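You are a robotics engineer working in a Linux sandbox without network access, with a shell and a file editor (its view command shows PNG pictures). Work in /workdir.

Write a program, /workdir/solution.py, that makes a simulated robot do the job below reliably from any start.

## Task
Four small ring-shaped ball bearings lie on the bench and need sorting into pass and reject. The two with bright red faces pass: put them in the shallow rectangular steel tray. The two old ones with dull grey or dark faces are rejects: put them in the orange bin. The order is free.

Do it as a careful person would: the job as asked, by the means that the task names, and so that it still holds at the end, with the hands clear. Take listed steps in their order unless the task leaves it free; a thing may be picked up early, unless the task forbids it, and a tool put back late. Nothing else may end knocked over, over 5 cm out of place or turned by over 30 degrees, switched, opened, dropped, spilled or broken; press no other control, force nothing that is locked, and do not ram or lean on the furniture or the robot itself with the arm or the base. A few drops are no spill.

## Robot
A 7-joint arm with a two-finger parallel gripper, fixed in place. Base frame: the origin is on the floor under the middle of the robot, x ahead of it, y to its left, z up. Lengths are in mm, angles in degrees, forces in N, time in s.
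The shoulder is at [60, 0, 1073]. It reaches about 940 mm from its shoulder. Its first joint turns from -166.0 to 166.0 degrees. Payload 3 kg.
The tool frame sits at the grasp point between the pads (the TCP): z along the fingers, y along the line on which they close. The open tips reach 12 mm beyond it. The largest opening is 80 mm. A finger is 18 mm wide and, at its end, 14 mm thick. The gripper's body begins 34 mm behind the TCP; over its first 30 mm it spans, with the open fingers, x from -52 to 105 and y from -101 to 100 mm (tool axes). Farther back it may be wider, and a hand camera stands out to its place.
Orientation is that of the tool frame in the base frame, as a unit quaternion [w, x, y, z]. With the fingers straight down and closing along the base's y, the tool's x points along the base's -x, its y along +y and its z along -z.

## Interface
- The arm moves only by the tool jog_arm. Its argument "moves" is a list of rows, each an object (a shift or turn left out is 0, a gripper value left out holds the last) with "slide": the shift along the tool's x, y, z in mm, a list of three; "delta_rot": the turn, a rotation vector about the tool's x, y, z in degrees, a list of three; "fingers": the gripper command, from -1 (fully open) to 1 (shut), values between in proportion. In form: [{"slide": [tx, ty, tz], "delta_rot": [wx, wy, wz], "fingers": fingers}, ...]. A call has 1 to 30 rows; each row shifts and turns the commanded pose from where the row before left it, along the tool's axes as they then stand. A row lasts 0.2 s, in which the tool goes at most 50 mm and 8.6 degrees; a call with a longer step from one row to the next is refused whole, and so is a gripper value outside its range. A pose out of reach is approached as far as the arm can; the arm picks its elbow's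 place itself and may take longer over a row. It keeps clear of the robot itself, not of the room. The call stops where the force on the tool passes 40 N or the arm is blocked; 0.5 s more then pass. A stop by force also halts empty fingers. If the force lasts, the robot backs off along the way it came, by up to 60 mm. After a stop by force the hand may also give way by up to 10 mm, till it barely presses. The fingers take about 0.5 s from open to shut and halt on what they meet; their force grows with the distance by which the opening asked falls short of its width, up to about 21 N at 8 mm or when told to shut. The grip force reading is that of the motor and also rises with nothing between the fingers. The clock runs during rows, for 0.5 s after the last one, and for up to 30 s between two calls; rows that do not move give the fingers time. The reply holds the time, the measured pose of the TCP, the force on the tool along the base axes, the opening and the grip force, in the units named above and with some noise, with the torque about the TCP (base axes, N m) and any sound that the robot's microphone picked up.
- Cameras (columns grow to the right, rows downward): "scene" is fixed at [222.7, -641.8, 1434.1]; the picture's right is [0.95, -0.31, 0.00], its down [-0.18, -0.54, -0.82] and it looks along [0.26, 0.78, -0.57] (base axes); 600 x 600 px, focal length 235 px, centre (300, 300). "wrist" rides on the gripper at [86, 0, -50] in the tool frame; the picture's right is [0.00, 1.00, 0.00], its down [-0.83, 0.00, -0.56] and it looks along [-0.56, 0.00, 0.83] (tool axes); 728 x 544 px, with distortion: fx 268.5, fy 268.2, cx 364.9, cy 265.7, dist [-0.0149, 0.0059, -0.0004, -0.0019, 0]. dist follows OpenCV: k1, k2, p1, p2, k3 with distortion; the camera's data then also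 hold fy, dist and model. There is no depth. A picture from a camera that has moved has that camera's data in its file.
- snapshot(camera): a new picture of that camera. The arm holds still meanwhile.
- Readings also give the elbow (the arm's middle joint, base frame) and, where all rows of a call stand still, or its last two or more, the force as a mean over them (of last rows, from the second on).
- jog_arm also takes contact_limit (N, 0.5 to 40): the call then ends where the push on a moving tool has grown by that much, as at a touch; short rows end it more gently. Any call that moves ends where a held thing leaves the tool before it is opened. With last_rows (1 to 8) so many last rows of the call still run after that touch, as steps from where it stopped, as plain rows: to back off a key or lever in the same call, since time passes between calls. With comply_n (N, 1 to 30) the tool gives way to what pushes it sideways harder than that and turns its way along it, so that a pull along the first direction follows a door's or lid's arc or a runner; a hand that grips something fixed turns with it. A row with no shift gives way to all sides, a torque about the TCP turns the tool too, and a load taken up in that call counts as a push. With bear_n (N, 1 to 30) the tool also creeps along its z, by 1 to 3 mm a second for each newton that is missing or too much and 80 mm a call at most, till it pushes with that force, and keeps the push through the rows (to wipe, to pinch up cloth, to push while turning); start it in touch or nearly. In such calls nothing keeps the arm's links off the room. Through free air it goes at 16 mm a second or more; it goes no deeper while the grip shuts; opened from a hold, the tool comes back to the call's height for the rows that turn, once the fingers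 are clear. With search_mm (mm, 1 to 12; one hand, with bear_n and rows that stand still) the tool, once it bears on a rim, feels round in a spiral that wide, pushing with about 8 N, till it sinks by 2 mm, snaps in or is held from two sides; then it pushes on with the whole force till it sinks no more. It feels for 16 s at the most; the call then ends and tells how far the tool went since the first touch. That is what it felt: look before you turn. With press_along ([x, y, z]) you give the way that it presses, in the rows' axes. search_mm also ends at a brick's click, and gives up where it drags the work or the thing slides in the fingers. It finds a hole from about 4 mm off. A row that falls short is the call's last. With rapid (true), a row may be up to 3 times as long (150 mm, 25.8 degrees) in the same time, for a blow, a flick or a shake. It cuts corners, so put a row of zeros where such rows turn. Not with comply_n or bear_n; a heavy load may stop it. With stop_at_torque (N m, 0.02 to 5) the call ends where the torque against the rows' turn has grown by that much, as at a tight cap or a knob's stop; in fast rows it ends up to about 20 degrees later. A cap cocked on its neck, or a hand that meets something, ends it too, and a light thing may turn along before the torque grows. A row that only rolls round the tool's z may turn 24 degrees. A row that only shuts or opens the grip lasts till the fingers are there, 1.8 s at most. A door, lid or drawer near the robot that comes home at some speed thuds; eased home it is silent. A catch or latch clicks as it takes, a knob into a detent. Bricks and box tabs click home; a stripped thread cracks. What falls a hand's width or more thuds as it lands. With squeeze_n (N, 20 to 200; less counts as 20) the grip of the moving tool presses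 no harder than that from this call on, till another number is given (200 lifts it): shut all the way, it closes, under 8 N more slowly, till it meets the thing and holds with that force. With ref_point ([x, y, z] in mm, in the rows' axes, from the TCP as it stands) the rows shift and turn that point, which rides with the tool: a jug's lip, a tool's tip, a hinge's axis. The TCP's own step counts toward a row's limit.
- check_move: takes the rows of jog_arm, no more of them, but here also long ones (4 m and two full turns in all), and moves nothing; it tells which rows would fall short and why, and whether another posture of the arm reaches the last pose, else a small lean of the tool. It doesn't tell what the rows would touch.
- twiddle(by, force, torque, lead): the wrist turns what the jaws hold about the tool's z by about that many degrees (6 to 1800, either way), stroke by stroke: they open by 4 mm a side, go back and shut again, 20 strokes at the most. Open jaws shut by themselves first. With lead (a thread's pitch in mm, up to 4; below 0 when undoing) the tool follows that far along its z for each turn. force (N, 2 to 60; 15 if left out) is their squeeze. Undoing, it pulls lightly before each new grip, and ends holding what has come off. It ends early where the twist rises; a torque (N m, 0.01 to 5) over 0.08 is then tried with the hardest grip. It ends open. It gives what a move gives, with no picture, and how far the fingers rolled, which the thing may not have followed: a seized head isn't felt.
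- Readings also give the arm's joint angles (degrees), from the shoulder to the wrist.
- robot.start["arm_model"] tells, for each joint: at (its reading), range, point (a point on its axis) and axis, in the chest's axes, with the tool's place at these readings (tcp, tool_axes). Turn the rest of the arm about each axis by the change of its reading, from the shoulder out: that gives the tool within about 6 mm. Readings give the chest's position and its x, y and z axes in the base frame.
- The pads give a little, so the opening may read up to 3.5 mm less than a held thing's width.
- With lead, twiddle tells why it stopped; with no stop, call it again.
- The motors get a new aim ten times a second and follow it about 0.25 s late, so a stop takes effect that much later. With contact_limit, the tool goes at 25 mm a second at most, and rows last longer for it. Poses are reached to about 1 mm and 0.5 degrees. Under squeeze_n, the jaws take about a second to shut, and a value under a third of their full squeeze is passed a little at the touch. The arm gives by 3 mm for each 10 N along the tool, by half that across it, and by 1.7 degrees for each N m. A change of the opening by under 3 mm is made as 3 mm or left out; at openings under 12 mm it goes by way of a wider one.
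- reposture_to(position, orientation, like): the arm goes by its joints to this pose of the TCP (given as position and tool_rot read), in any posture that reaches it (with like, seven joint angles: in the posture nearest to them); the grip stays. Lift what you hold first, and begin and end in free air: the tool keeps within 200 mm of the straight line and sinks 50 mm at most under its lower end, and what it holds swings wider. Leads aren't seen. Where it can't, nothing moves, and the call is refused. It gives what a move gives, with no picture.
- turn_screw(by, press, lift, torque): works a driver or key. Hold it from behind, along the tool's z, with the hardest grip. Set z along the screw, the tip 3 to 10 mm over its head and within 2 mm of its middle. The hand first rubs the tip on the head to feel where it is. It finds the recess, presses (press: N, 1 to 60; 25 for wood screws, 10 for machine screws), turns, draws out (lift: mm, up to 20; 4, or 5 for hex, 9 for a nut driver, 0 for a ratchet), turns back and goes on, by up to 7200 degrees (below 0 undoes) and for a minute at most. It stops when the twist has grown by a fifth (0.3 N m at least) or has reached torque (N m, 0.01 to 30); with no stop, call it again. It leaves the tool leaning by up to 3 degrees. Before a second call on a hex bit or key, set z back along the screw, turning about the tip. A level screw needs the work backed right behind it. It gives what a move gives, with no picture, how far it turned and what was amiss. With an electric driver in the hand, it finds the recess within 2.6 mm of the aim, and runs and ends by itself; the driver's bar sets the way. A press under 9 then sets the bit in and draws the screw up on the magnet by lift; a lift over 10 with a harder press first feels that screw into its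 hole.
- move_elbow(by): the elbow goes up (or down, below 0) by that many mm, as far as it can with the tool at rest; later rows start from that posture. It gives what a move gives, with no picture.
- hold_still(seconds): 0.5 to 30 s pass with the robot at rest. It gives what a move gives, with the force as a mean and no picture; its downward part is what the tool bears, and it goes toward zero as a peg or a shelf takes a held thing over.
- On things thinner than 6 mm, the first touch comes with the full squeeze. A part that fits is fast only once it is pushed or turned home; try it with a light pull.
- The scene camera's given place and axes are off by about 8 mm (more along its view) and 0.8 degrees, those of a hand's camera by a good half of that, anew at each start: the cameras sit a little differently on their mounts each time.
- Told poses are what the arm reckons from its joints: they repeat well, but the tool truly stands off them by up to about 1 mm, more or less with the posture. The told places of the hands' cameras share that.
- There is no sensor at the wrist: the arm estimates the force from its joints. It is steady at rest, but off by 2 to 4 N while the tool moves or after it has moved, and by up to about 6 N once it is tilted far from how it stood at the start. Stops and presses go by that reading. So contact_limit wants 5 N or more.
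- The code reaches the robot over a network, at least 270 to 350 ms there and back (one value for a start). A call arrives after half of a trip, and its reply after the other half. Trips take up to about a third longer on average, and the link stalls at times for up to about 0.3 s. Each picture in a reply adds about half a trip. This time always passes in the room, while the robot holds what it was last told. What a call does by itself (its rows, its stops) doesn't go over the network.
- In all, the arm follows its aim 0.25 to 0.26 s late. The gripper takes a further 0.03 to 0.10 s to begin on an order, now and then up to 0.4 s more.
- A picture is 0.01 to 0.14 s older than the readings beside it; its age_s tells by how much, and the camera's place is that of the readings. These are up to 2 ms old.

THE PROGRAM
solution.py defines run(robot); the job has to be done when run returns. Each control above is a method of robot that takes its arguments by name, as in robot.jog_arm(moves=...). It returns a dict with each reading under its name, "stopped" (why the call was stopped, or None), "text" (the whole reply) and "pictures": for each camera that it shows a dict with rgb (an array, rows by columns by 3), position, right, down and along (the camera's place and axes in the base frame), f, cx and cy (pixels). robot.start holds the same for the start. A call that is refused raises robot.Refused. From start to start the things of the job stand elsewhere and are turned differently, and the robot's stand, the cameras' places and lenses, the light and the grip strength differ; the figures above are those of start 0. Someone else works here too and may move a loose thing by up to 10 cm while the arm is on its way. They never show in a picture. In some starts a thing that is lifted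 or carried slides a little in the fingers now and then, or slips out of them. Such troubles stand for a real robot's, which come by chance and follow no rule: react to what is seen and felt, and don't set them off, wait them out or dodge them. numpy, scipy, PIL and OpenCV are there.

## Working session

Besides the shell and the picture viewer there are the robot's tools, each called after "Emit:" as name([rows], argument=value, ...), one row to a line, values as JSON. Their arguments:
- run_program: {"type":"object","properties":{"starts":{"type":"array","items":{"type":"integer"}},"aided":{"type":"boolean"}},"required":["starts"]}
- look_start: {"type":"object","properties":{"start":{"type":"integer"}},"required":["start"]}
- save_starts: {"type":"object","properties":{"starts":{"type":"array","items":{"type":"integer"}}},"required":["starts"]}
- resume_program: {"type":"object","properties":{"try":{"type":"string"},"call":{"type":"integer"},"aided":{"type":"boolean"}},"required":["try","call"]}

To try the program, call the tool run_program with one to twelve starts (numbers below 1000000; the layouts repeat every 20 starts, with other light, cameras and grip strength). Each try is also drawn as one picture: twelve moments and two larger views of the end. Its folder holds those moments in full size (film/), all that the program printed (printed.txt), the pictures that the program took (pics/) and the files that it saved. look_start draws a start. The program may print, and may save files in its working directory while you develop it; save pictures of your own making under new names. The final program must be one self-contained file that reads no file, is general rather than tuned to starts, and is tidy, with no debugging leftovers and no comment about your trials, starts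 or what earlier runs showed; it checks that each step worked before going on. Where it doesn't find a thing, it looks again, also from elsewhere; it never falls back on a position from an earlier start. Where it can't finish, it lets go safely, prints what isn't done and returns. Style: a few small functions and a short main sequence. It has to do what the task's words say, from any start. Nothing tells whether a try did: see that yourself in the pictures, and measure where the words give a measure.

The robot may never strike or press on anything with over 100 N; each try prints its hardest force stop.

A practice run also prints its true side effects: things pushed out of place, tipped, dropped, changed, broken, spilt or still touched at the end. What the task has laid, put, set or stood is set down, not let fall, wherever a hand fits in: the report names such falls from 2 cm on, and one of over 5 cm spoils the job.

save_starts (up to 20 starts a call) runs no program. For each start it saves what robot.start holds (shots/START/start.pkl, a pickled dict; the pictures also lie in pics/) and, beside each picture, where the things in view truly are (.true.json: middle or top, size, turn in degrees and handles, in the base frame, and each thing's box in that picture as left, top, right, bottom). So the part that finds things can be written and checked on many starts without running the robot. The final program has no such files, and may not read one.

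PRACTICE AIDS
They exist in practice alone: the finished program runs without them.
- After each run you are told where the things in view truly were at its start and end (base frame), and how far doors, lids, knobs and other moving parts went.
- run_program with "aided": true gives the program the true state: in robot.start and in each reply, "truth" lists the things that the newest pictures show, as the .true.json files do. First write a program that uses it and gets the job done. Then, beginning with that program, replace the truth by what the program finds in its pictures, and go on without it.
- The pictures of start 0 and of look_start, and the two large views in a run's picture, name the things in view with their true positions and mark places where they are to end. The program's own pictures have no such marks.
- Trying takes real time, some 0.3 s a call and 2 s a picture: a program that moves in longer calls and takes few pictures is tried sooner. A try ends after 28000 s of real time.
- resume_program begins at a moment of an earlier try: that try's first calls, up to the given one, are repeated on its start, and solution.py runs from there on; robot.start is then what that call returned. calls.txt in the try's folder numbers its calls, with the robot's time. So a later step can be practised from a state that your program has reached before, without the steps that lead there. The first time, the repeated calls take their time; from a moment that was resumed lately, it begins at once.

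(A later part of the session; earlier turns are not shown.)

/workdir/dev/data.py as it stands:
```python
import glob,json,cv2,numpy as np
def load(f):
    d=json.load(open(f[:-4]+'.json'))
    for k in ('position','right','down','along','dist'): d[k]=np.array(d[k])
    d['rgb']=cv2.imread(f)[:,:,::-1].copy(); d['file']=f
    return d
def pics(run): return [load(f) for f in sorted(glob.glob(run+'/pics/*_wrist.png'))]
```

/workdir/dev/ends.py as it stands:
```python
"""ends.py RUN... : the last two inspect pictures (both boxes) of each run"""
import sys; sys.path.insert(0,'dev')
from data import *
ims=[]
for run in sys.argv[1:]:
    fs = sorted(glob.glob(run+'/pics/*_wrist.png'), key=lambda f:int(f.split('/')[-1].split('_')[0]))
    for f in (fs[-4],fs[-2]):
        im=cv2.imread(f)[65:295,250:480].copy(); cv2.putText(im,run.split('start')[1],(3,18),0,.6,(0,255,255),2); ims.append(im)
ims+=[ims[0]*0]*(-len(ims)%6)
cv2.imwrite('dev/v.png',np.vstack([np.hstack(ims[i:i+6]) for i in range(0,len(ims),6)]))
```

View /workdir/dev/v.png

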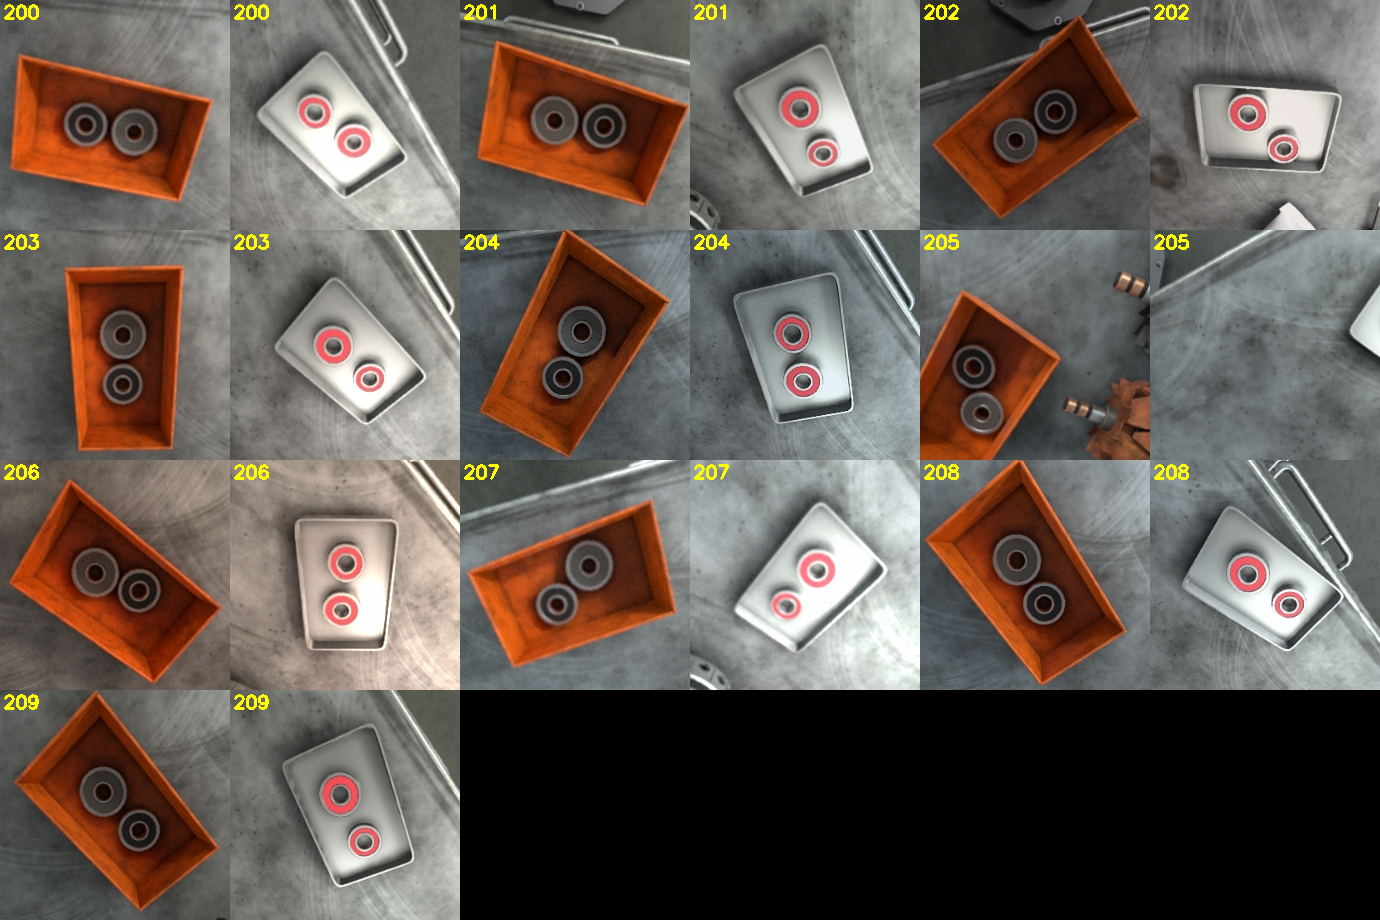

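Emit:
run_program(starts=[210,211,212,213,214,215,216,217,218,219], aided=false)

```text
start 210: the program ran to its end; ended at 379 s after 203 calls; force stops 0; side effects: none; picture: runs/034_start210/film.png
truly, at the start (base frame, mm): red-sealed bearing middle [291.0, 632.0, 886.0], turned -12.0 degrees; steel parts tray middle [-19.0, 838.0, 891.0], turned 123.0 degrees; red-sealed bearing middle [477.0, 484.0, 886.0], turned -5.0 degrees; old bearing middle [100.0, 578.0, 887.0], turned 176.0 degrees; orange parts bin middle [366.0, 345.0, 915.0], turned -50.0 degrees; old bearing middle [214.0, 466.0, 887.0], turned 160.0 degrees; rusty rotor middle [596.0, 554.0, 929.0], turned -45.0 degrees
truly, at the end (base frame, mm): red-sealed bearing middle [2.0, 811.0, 890.0], turned 14.0 degrees; steel parts tray middle [-19.0, 838.0, 891.0], turned 123.0 degrees; red-sealed bearing middle [-30.0, 853.0, 890.0], turned -9.0 degrees; old bearing middle [352.0, 367.0, 890.0], turned 99.0 degrees; orange parts bin middle [366.0, 345.0, 915.0], turned -49.0 degrees; old bearing middle [385.0, 325.0, 890.0], turned 147.0 degrees; fitted regulator middle [241.0, 878.0, 1022.0], turned -45.0 degrees; regulator screw middle [232.0, 901.0, 1009.0], turned -45.0 degrees; ribbed pulley middle [414.0, 739.0, 1017.0], turned -25.0 degrees; clean alternator middle [262.0, 898.0, 956.0], turned -45.0 degrees; pulley-up alternator middle [414.0, 739.0, 956.0], turned -25.0 degrees; upper middle drawer middle [45.0, 791.0, 736.0], slid to 0.0 (shut 0.0, open 320.0); bright rotor middle [511.0, 639.0, 929.0], turned -45.0 degrees
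truly, parts that move: upper right drawer slides from 0 (shut) to 320 (open) mm: 0 at the start, 0 to 0 on the way, 0 at the end; vice jaw slides from 0 (shut) to 90 (open) mm: 30 at the start, 30 to 30 on the way, 30 at the end; vice handle turns from 0 (shut) to 6480 (open) degrees: 2160 at the start, 2160 to 2160 on the way, 2160 at the end; upper middle drawer slides from 0 (shut) to 320 (open) mm: 0 at the start, 0 to 0 on the way, 0 at the end; charger switch turns from -12 (shut) to 12 (open) degrees: -12 at the start, -12 to -12 on the way, -12 at the end; lamp switch turns from -12 (shut) to 12 (open) degrees: 12 at the start, 12 to 12 on the way, 12 at the end; lower right drawer slides from 0 (shut) to 320 (open) mm: 0 at the start, 0 to 0 on the way, 0 at the end; lower middle drawer slides from 0 (shut) to 320 (open) mm: 0 at the start, 0 to 0 on the way, 0 at the end
tray: both bearings are in it
bin: both bearings are in it

start 211: the program ran to its end; ended at 303 s after 154 calls; force stops 0; side effects: none; picture: runs/034_start211/film.png
truly, at the start (base frame, mm): red-sealed bearing middle [290.0, 435.0, 886.0], turned 51.0 degrees; steel parts tray middle [-24.0, 880.0, 891.0], turned 160.0 degrees; red-sealed bearing middle [210.0, 721.0, 886.0], turned 174.0 degrees; old bearing middle [184.0, 871.0, 887.0], turned -146.0 degrees; orange parts bin middle [427.0, 432.0, 915.0], turned 50.0 degrees; old bearing middle [292.0, 559.0, 887.0], turned 177.0 degrees
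truly, at the end (base frame, mm): red-sealed bearing middle [7.0, 873.0, 890.0], turned 144.0 degrees; steel parts tray middle [-24.0, 880.0, 891.0], turned 160.0 degrees; red-sealed bearing middle [-48.0, 880.0, 890.0], turned -169.0 degrees; old bearing middle [432.0, 403.0, 890.0], turned 103.0 degrees; orange parts bin middle [428.0, 431.0, 915.0], turned 51.0 degrees; old bearing middle [429.0, 458.0, 890.0], turned -60.0 degrees; fitted regulator middle [276.0, 913.0, 1022.0], turned -45.0 degrees; regulator screw middle [267.0, 937.0, 1009.0], turned -45.0 degrees; upper middle drawer middle [80.0, 826.0, 736.0], slid to 0.0 (shut 0.0, open 320.0); clean alternator middle [297.0, 933.0, 956.0], turned -45.0 degrees; sealed white parts bag middle [-75.0, 1146.0, 904.0]; black screwdriver middle [-164.0, 1102.0, 892.0], turned 10.0 degrees
truly, parts that move: upper right drawer slides from 0 (shut) to 320 (open) mm: 0 at the start, 0 to 0 on the way, 0 at the end; vice jaw slides from 0 (shut) to 90 (open) mm: 30 at the start, 30 to 30 on the way, 30 at the end; upper middle drawer slides from 0 (shut) to 320 (open) mm: 0 at the start, 0 to 0 on the way, 0 at the end; lower right drawer slides from 0 (shut) to 320 (open) mm: 0 at the start, 0 to 0 on the way, 0 at the end; lower middle drawer slides from 0 (shut) to 320 (open) mm: 0 at the start, 0 to 0 on the way, 0 at the end
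tray: both bearings are in it
bin: both bearings are in it

start 212: the program ran to its end; ended at 333 s after 173 calls; force stops 0; side effects: none; picture: runs/034_start212/film.png
truly, at the start (base frame, mm): red-sealed bearing middle [720.0, 158.0, 886.0], turned -83.0 degrees; steel parts tray middle [699.0, 556.0, 891.0], turned -8.0 degrees; red-sealed bearing middle [647.0, 402.0, 886.0], turned -140.0 degrees; old bearing middle [680.0, 320.0, 887.0], turned -90.0 degrees; orange parts bin middle [632.0, 26.0, 915.0], turned -46.0 degrees; old bearing middle [530.0, 186.0, 887.0], turned 94.0 degrees
truly, at the end (base frame, mm): red-sealed bearing middle [671.0, 560.0, 890.0], turned -55.0 degrees; steel parts tray middle [699.0, 556.0, 891.0], turned -8.0 degrees; red-sealed bearing middle [723.0, 555.0, 890.0], turned -134.0 degrees; orange parts bin middle [632.0, 26.0, 915.0], turned -46.0 degrees; old bearing middle [655.0, 2.0, 890.0], turned 51.0 degrees; fitted regulator middle [841.0, 500.0, 1022.0], turned -90.0 degrees; regulator screw middle [851.0, 523.0, 1009.0], turned -90.0 degrees; regulator screw middle [851.0, 476.0, 1009.0], turned -90.0 degrees; clean alternator middle [870.0, 500.0, 956.0], turned -90.0 degrees; ribbed pulley middle [865.0, 280.0, 1017.0], turned -70.0 degrees; pulley-up alternator middle [865.0, 280.0, 956.0], turned -70.0 degrees; upper middle drawer middle [641.0, 577.0, 736.0], slid to 0.0 (shut 0.0, open 320.0); wire brush middle [1002.0, 441.0, 903.0], turned -88.0 degrees
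truly, parts that move: upper right drawer slides from 0 (shut) to 320 (open) mm: 0 at the start, 0 to 0 on the way, 0 at the end; vice jaw slides from 0 (shut) to 90 (open) mm: 30 at the start, 30 to 30 on the way, 30 at the end; lamp switch turns from -12 (shut) to 12 (open) degrees: 12 at the start, 12 to 12 on the way, 12 at the end; charger switch turns from -12 (shut) to 12 (open) degrees: -12 at the start, -12 to -12 on the way, -12 at the end; upper middle drawer slides from 0 (shut) to 320 (open) mm: 0 at the start, 0 to 0 on the way, 0 at the end; lower right drawer slides from 0 (shut) to 320 (open) mm: 0 at the start, 0 to 0 on the way, 0 at the end; vice handle turns from 0 (shut) to 6480 (open) degrees: 2160 at the start, 2160 to 2160 on the way, 2160 at the end; lower middle drawer slides from 0 (shut) to 320 (open) mm: 0 at the start, 0 to 0 on the way, 0 at the end
tray: both bearings are in it
bin: both bearings are in it

start 213: the program ran to its end; ended at 304 s after 154 calls; force stops 0; side effects: none; picture: runs/034_start213/film.png
truly, at the start (base frame, mm): red-sealed bearing middle [107.0, 583.0, 886.0], turned -21.0 degrees; steel parts tray middle [6.0, 826.0, 891.0], turned 176.0 degrees; red-sealed bearing middle [363.0, 549.0, 886.0], turned 27.0 degrees; old bearing middle [311.0, 619.0, 887.0], turned 20.0 degrees; orange parts bin middle [472.0, 372.0, 915.0], turned -126.0 degrees; old bearing middle [295.0, 412.0, 887.0], turned -82.0 degrees; shaft nut middle [449.0, 704.0, 1026.0], turned -25.0 degrees; ribbed pulley middle [449.0, 704.0, 1017.0], turned -25.0 degrees; bright rotor middle [547.0, 603.0, 929.0], turned -45.0 degrees; pulley-up alternator middle [449.0, 703.0, 956.0], turned -25.0 degrees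; rusty rotor middle [631.0, 518.0, 929.0], turned -45.0 degrees
truly, at the end (base frame, mm): red-sealed bearing middle [-21.0, 834.0, 890.0], turned 17.0 degrees; steel parts tray middle [6.0, 826.0, 891.0], turned 176.0 degrees; red-sealed bearing middle [34.0, 821.0, 890.0], turned 9.0 degrees; old bearing middle [491.0, 395.0, 890.0], turned -45.0 degrees; orange parts bin middle [472.0, 372.0, 915.0], turned -126.0 degrees; old bearing middle [458.0, 351.0, 890.0], turned -110.0 degrees; regulator screw middle [267.0, 866.0, 1009.0], turned -45.0 degrees; fitted regulator middle [277.0, 842.0, 1022.0], turned -45.0 degrees; regulator screw middle [300.0, 833.0, 1009.0], turned -45.0 degrees; clean alternator middle [297.0, 863.0, 956.0], turned -45.0 degrees; sealed white parts bag middle [-75.0, 1076.0, 904.0]; black screwdriver middle [-163.0, 1031.0, 892.0], turned 10.0 degrees; upper middle drawer middle [80.0, 756.0, 736.0], slid to 0.0 (shut 0.0, open 320.0)
truly, parts that move: upper right drawer slides from 0 (shut) to 320 (open) mm: 0 at the start, 0 to 0 on the way, 0 at the end; vice jaw slides from 0 (shut) to 90 (open) mm: 30 at the start, 30 to 30 on the way, 30 at the end; vice handle turns from 0 (shut) to 6480 (open) degrees: 2160 at the start, 2160 to 2160 on the way, 2160 at the end; lamp switch turns from -12 (shut) to 12 (open) degrees: 12 at the start, 12 to 12 on the way, 12 at the end; upper middle drawer slides from 0 (shut) to 320 (open) mm: 0 at the start, 0 to 0 on the way, 0 at the end; lower right drawer slides from 0 (shut) to 320 (open) mm: 0 at the start, 0 to 0 on the way, 0 at the end; lower middle drawer slides from 0 (shut) to 320 (open) mm: 0 at the start, 0 to 0 on the way, 0 at the end
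tray: both bearings are in it
bin: both bearings are in it

start 214: the program ran to its end; ended at 314 s after 174 calls; force stops 0; side effects: none; picture: runs/034_start214/film.png
truly, at the start (base frame, mm): red-sealed bearing middle [145.0, 605.0, 886.0], turned 73.0 degrees; steel parts tray middle [78.0, 762.0, 891.0], turned -21.0 degrees; red-sealed bearing middle [322.0, 457.0, 886.0], turned -110.0 degrees; old bearing middle [332.0, 588.0, 887.0], turned -81.0 degrees; orange parts bin middle [461.0, 472.0, 915.0], turned -56.0 degrees; old bearing middle [206.0, 570.0, 887.0], turned 129.0 degrees
truly, at the end (base frame, mm): red-sealed bearing middle [51.0, 774.0, 890.0], turned 108.0 degrees; steel parts tray middle [78.0, 762.0, 891.0], turned -21.0 degrees; red-sealed bearing middle [103.0, 752.0, 890.0], turned -43.0 degrees; old bearing middle [449.0, 496.0, 890.0], turned -75.0 degrees; orange parts bin middle [461.0, 472.0, 915.0], turned -57.0 degrees; old bearing middle [477.0, 449.0, 890.0], turned 93.0 degrees; fitted regulator middle [277.0, 913.0, 1022.0], turned -45.0 degrees; regulator screw middle [267.0, 937.0, 1009.0], turned -45.0 degrees; regulator screw middle [300.0, 903.0, 1009.0], turned -45.0 degrees; clean alternator middle [297.0, 933.0, 956.0], turned -45.0 degrees; upper middle drawer middle [80.0, 826.0, 736.0], slid to 0.0 (shut 0.0, open 320.0); ribbed pulley middle [449.0, 774.0, 1017.0], turned -25.0 degrees; pulley-up alternator middle [449.0, 774.0, 956.0], turned -25.0 degrees
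truly, parts that move: upper right drawer slides from 0 (shut) to 320 (open) mm: 0 at the start, 0 to 0 on the way, 0 at the end; vice jaw slides from 0 (shut) to 90 (open) mm: 30 at the start, 30 to 30 on the way, 30 at the end; vice handle turns from 0 (shut) to 6480 (open) degrees: 2160 at the start, 2160 to 2160 on the way, 2160 at the end; charger switch turns from -12 (shut) to 12 (open) degrees: -12 at the start, -12 to -12 on the way, -12 at the end; lamp switch turns from -12 (shut) to 12 (open) degrees: 12 at the start, 12 to 12 on the way, 12 at the end; upper middle drawer slides from 0 (shut) to 320 (open) mm: 0 at the start, 0 to 0 on the way, 0 at the end; lower right drawer slides from 0 (shut) to 320 (open) mm: 0 at the start, 0 to 0 on the way, 0 at the end; lower middle drawer slides from 0 (shut) to 320 (open) mm: 0 at the start, 0 to 0 on the way, 0 at the end
tray: both bearings are in it
bin: both bearings are in it

start 215: the program ran to its end; ended at 284 s after 155 calls; force stops 0; side effects: none; picture: runs/034_start215/film.png
truly, at the start (base frame, mm): red-sealed bearing middle [114.0, 656.0, 886.0], turned -63.0 degrees; steel parts tray middle [164.0, 784.0, 891.0], turned 91.0 degrees; red-sealed bearing middle [384.0, 593.0, 886.0], turned 144.0 degrees; old bearing middle [442.0, 494.0, 887.0], turned -113.0 degrees; orange parts bin middle [499.0, 338.0, 915.0], turned 81.0 degrees; old bearing middle [319.0, 472.0, 887.0], turned 4.0 degrees
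truly, at the end (base frame, mm): red-sealed bearing middle [167.0, 819.0, 890.0], turned -73.0 degrees; steel parts tray middle [164.0, 784.0, 891.0], turned 91.0 degrees; red-sealed bearing middle [164.0, 760.0, 890.0], turned 125.0 degrees; old bearing middle [507.0, 369.0, 890.0], turned -159.0 degrees; orange parts bin middle [499.0, 338.0, 915.0], turned 81.0 degrees; old bearing middle [496.0, 313.0, 890.0], turned -29.0 degrees; fitted regulator middle [312.0, 878.0, 1022.0], turned -45.0 degrees; regulator screw middle [302.0, 901.0, 1009.0], turned -45.0 degrees; regulator screw middle [335.0, 868.0, 1009.0], turned -45.0 degrees; clean alternator middle [332.0, 898.0, 956.0], turned -45.0 degrees; shaft nut middle [484.0, 739.0, 1026.0], turned -25.0 degrees; ribbed pulley middle [484.0, 739.0, 1017.0], turned -25.0 degrees; upper middle drawer middle [115.0, 791.0, 736.0], slid to 0.0 (shut 0.0, open 320.0); pulley-up alternator middle [484.0, 739.0, 956.0], turned -25.0 degrees
truly, parts that move: upper right drawer slides from 0 (shut) to 320 (open) mm: 0 at the start, 0 to 0 on the way, 0 at the end; upper middle drawer slides from 0 (shut) to 320 (open) mm: 0 at the start, 0 to 0 on the way, 0 at the end; vice jaw slides from 0 (shut) to 90 (open) mm: 30 at the start, 30 to 30 on the way, 30 at the end; lower right drawer slides from 0 (shut) to 320 (open) mm: 0 at the start, 0 to 0 on the way, 0 at the end; lower middle drawer slides from 0 (shut) to 320 (open) mm: 0 at the start, 0 to 0 on the way, 0 at the end
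tray: both bearings are in it
bin: both bearings are in it

start 216: the program ran to its end; ended at 280 s after 149 calls; force stops 0; side effects: none; picture: runs/034_start216/film.png
truly, at the start (base frame, mm): red-sealed bearing middle [530.0, 375.0, 886.0], turned -22.0 degrees; steel parts tray middle [468.0, 592.0, 891.0], turned -2.0 degrees; red-sealed bearing middle [502.0, 248.0, 886.0], turned 68.0 degrees; old bearing middle [613.0, 199.0, 887.0], turned 165.0 degrees; orange parts bin middle [569.0, 55.0, 915.0], turned -148.0 degrees; old bearing middle [459.0, 384.0, 887.0], turned 178.0 degrees; rusty rotor middle [763.0, 20.0, 929.0], turned -90.0 degrees; bright rotor middle [763.0, 140.0, 929.0], turned -90.0 degrees; vice jaw middle [810.0, -278.0, 958.0], slid to 30.0 (shut 0.0, open 90.0); shaft nut middle [765.0, 280.0, 1026.0], turned -70.0 degrees; ribbed pulley middle [765.0, 280.0, 1017.0], turned -70.0 degrees
truly, at the end (base frame, mm): red-sealed bearing middle [439.0, 590.0, 890.0], turned -15.0 degrees; steel parts tray middle [468.0, 592.0, 891.0], turned -2.0 degrees; red-sealed bearing middle [492.0, 591.0, 890.0], turned 94.0 degrees; orange parts bin middle [569.0, 55.0, 915.0], turned -148.0 degrees; fitted regulator middle [741.0, 500.0, 1022.0], turned -90.0 degrees; regulator screw middle [751.0, 523.0, 1009.0], turned -90.0 degrees; clean alternator middle [770.0, 500.0, 956.0], turned -90.0 degrees; upper middle drawer middle [541.0, 577.0, 736.0], slid to 0.0 (shut 0.0, open 320.0); sealed white parts bag middle [658.0, 913.0, 904.0]
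truly, parts that move: vice jaw slides from 0 (shut) to 90 (open) mm: 30 at the start, 30 to 30 on the way, 30 at the end; upper right drawer slides from 0 (shut) to 320 (open) mm: 0 at the start, 0 to 0 on the way, 0 at the end; vice handle turns from 0 (shut) to 6480 (open) degrees: 2160 at the start, 2160 to 2160 on the way, 2160 at the end; lamp switch turns from -12 (shut) to 12 (open) degrees: 12 at the start, 12 to 12 on the way, 12 at the end; charger switch turns from -12 (shut) to 12 (open) degrees: -12 at the start, -12 to -12 on the way, -12 at the end; upper middle drawer slides from 0 (shut) to 320 (open) mm: 0 at the start, 0 to 0 on the way, 0 at the end; lower middle drawer slides from 0 (shut) to 320 (open) mm: 0 at the start, 0 to 0 on the way, 0 at the end; lower right drawer slides from 0 (shut) to 320 (open) mm: 0 at the start, 0 to 0 on the way, 0 at the end
tray: both bearings are in it
bin: both bearings are in it

start 217: the program ran to its end; ended at 273 s after 140 calls; force stops 0; side effects: none; picture: runs/034_start217/film.png
truly, at the start (base frame, mm): red-sealed bearing middle [157.0, 547.0, 886.0], turned 167.0 degrees; steel parts tray middle [116.0, 682.0, 891.0], turned -158.0 degrees; red-sealed bearing middle [311.0, 580.0, 886.0], turned -45.0 degrees; old bearing middle [317.0, 480.0, 887.0], turned -86.0 degrees; orange parts bin middle [404.0, 334.0, 915.0], turned 55.0 degrees; old bearing middle [243.0, 439.0, 887.0], turned -138.0 degrees
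truly, at the end (base frame, mm): red-sealed bearing middle [86.0, 672.0, 890.0], turned 72.0 degrees; steel parts tray middle [116.0, 682.0, 891.0], turned -158.0 degrees; red-sealed bearing middle [138.0, 686.0, 890.0], turned -37.0 degrees; old bearing middle [419.0, 358.0, 890.0], turned 7.0 degrees; orange parts bin middle [404.0, 334.0, 915.0], turned 55.0 degrees; old bearing middle [389.0, 317.0, 890.0], turned 149.0 degrees; fitted regulator middle [241.0, 878.0, 1022.0], turned -45.0 degrees; regulator screw middle [264.0, 868.0, 1009.0], turned -45.0 degrees; regulator screw middle [231.0, 901.0, 1009.0], turned -45.0 degrees; clean alternator middle [261.0, 898.0, 956.0], turned -45.0 degrees; shaft nut middle [413.0, 739.0, 1026.0], turned -25.0 degrees; ribbed pulley middle [413.0, 739.0, 1017.0], turned -25.0 degrees; pulley-up alternator middle [414.0, 739.0, 956.0], turned -25.0 degrees; upper middle drawer middle [45.0, 791.0, 736.0], slid to 0.0 (shut 0.0, open 320.0)
truly, parts that move: vice jaw slides from 0 (shut) to 90 (open) mm: 30 at the start, 30 to 30 on the way, 30 at the end; upper right drawer slides from 0 (shut) to 320 (open) mm: 0 at the start, 0 to 0 on the way, 0 at the end; upper middle drawer slides from 0 (shut) to 320 (open) mm: 0 at the start, 0 to 0 on the way, 0 at the end; lower right drawer slides from 0 (shut) to 320 (open) mm: 0 at the start, 0 to 0 on the way, 0 at the end; lower middle drawer slides from 0 (shut) to 320 (open) mm: 0 at the start, 0 to 0 on the way, 0 at the end
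tray: both bearings are in it
bin: both bearings are in it

start 218: the program ran to its end; ended at 345 s after 178 calls; force stops 0; side effects: none; picture: runs/034_start218/film.png
truly, at the start (base frame, mm): red-sealed bearing middle [182.0, 492.0, 886.0], turned 23.0 degrees; steel parts tray middle [37.0, 706.0, 891.0], turned -4.0 degrees; red-sealed bearing middle [346.0, 601.0, 886.0], turned -154.0 degrees; old bearing middle [260.0, 679.0, 887.0], turned -150.0 degrees; orange parts bin middle [365.0, 391.0, 915.0], turned 177.0 degrees; old bearing middle [271.0, 531.0, 887.0], turned -110.0 degrees
truly, at the end (base frame, mm): red-sealed bearing middle [18.0, 730.0, 890.0], turned 28.0 degrees; steel parts tray middle [37.0, 706.0, 891.0], turned -4.0 degrees; red-sealed bearing middle [58.0, 695.0, 890.0], turned -128.0 degrees; old bearing middle [393.0, 387.0, 890.0], turned -92.0 degrees; orange parts bin middle [365.0, 391.0, 915.0], turned 177.0 degrees; old bearing middle [340.0, 393.0, 890.0], turned -125.0 degrees; fitted regulator middle [241.0, 878.0, 1022.0], turned -45.0 degrees; regulator screw middle [231.0, 901.0, 1009.0], turned -45.0 degrees; regulator screw middle [264.0, 868.0, 1009.0], turned -45.0 degrees; clean alternator middle [261.0, 898.0, 956.0], turned -45.0 degrees; upper middle drawer middle [45.0, 791.0, 736.0], slid to 0.0 (shut 0.0, open 320.0); shaft nut middle [413.0, 739.0, 1026.0], turned -25.0 degrees; ribbed pulley middle [413.0, 739.0, 1017.0], turned -25.0 degrees; pulley-up alternator middle [414.0, 739.0, 956.0], turned -25.0 degrees
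truly, parts that move: upper right drawer slides from 0 (shut) to 320 (open) mm: 0 at the start, 0 to 0 on the way, 0 at the end; vice jaw slides from 0 (shut) to 90 (open) mm: 30 at the start, 30 to 30 on the way, 30 at the end; vice handle turns from 0 (shut) to 6480 (open) degrees: 2160 at the start, 2160 to 2160 on the way, 2160 at the end; upper middle drawer slides from 0 (shut) to 320 (open) mm: 0 at the start, 0 to 0 on the way, 0 at the end; lower right drawer slides from 0 (shut) to 320 (open) mm: 0 at the start, 0 to 0 on the way, 0 at the end; lower middle drawer slides from 0 (shut) to 320 (open) mm: 0 at the start, 0 to 0 on the way, 0 at the end
tray: both bearings are in it
bin: both bearings are in it

start 219: the program ran to its end; ended at 312 s after 167 calls; force stops 0; side effects: none; picture: runs/034_start219/film.png
truly, at the start (base frame, mm): red-sealed bearing middle [286.0, 535.0, 886.0], turned 30.0 degrees; steel parts tray middle [11.0, 719.0, 891.0], turned 48.0 degrees; red-sealed bearing middle [86.0, 591.0, 886.0], turned -35.0 degrees; old bearing middle [187.0, 603.0, 887.0], turned -8.0 degrees; orange parts bin middle [342.0, 391.0, 915.0], turned -157.0 degrees; old bearing middle [189.0, 460.0, 887.0], turned -108.0 degrees; shaft nut middle [378.0, 704.0, 1026.0], turned -25.0 degrees; ribbed pulley middle [378.0, 704.0, 1017.0], turned -25.0 degrees; fitted regulator middle [206.0, 842.0, 1022.0], turned -45.0 degrees; regulator screw middle [229.0, 833.0, 1009.0], turned -45.0 degrees
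truly, at the end (base frame, mm): red-sealed bearing middle [-4.0, 698.0, 890.0], turned 48.0 degrees; steel parts tray middle [11.0, 719.0, 891.0], turned 48.0 degrees; red-sealed bearing middle [29.0, 737.0, 890.0], turned -29.0 degrees; old bearing middle [371.0, 407.0, 890.0], turned -4.0 degrees; orange parts bin middle [342.0, 391.0, 915.0], turned -157.0 degrees; old bearing middle [317.0, 380.0, 890.0], turned -121.0 degrees; fitted regulator middle [206.0, 842.0, 1022.0], turned -45.0 degrees; regulator screw middle [196.0, 866.0, 1009.0], turned -45.0 degrees; regulator screw middle [229.0, 833.0, 1009.0], turned -45.0 degrees; clean alternator middle [226.0, 863.0, 956.0], turned -45.0 degrees; upper middle drawer middle [10.0, 756.0, 736.0], slid to 0.0 (shut 0.0, open 320.0); shaft nut middle [378.0, 704.0, 1026.0], turned -25.0 degrees; ribbed pulley middle [378.0, 704.0, 1017.0], turned -25.0 degrees; pulley-up alternator middle [378.0, 703.0, 956.0], turned -25.0 degrees; sealed white parts bag middle [-145.0, 1076.0, 904.0]
truly, parts that move: vice jaw slides from 0 (shut) to 90 (open) mm: 30 at the start, 30 to 30 on the way, 30 at the end; upper right drawer slides from 0 (shut) to 320 (open) mm: 0 at the start, 0 to 0 on the way, 0 at the end; upper middle drawer slides from 0 (shut) to 320 (open) mm: 0 at the start, 0 to 0 on the way, 0 at the end
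a bearing for the bin slipped from the fingers
tray: both bearings are in it
bin: both bearings are in it
```

```bash
cd /workdir && python dev/ends.py runs/034_start21{0,1,2,3,4,5,6,7,8,9} && cmp solution.py runs/034_start219/solution.py && cmp solution.py runs/033_start200/solution.py && echo same && cat runs/03[34]_*/printed.txt | grep -c slipped; grep -l slipped runs/03[34]_*/printed.txt; grep -nE "open\(|pickle|truth|np\.load|imread|imwrite" solution.py
```

```text
same
13
runs/033_start200/printed.txt
runs/033_start201/printed.txt
runs/033_start206/printed.txt
runs/033_start207/printed.txt
runs/033_start208/printed.txt
runs/034_start219/printed.txt
```

View /workdir/dev/v.png

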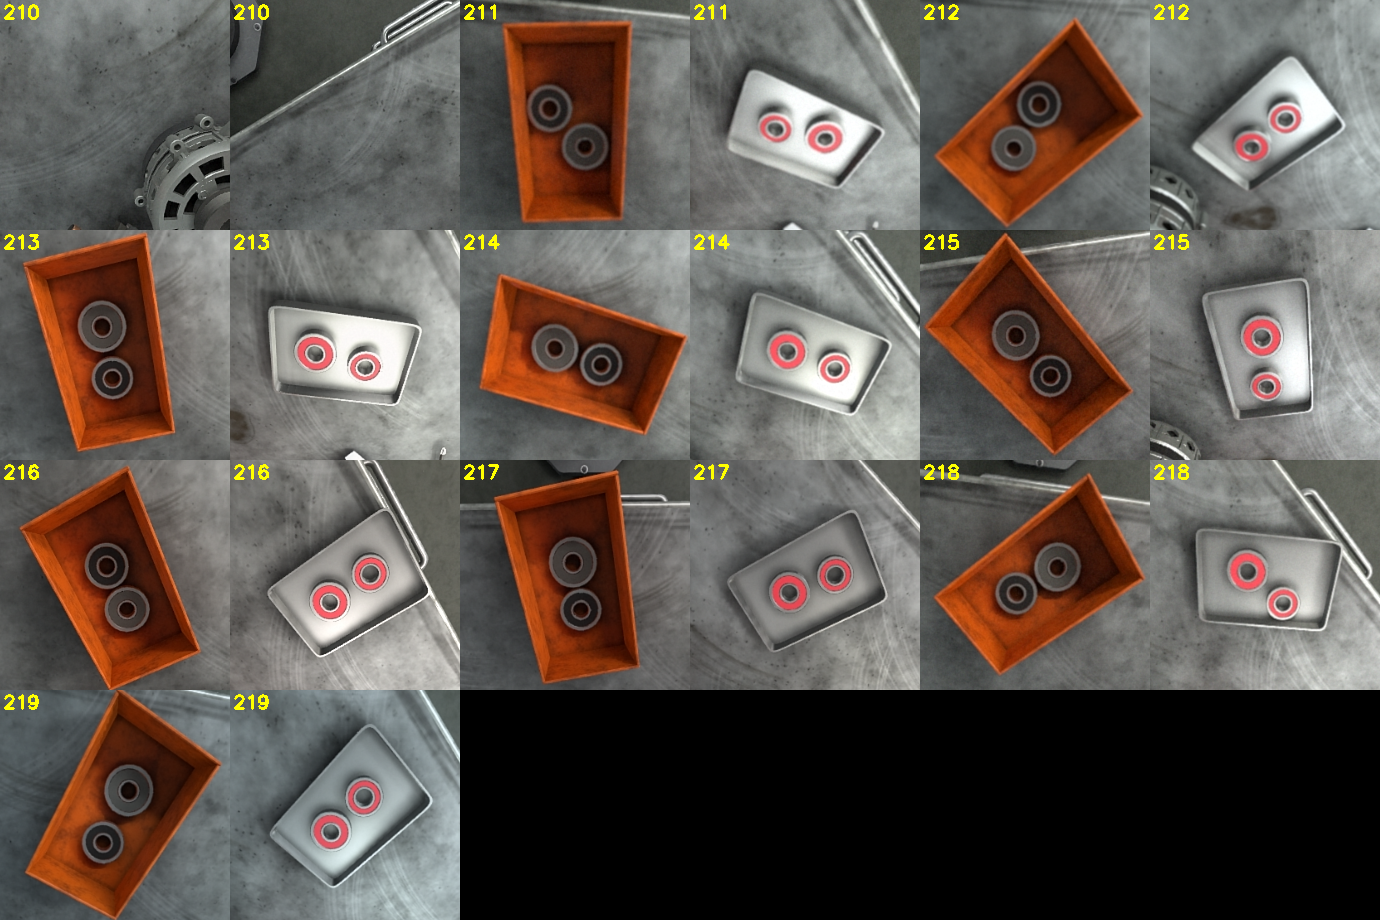

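View /workdir/runs/034_start219/film.png

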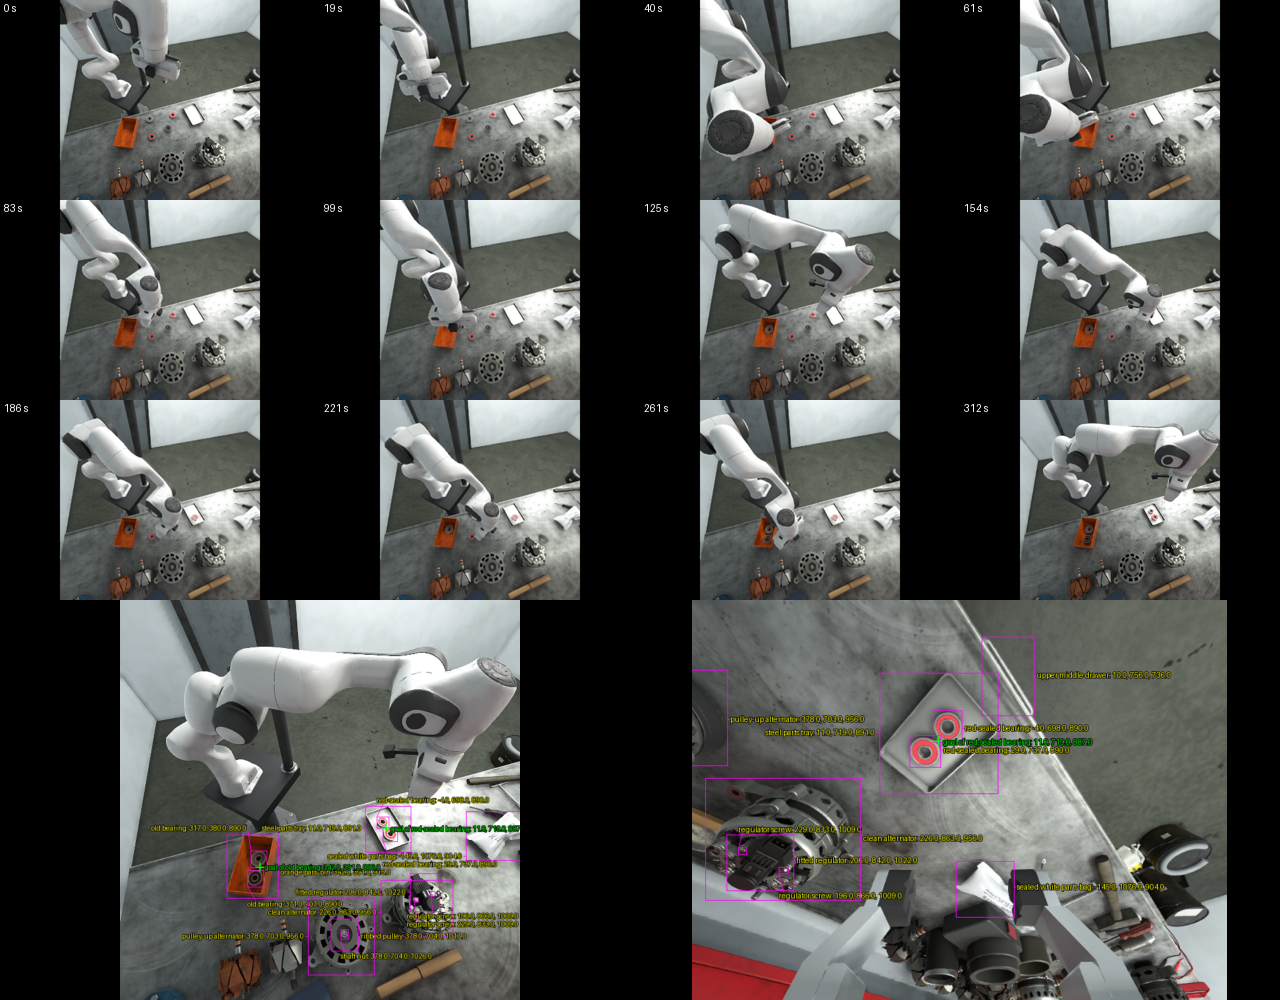

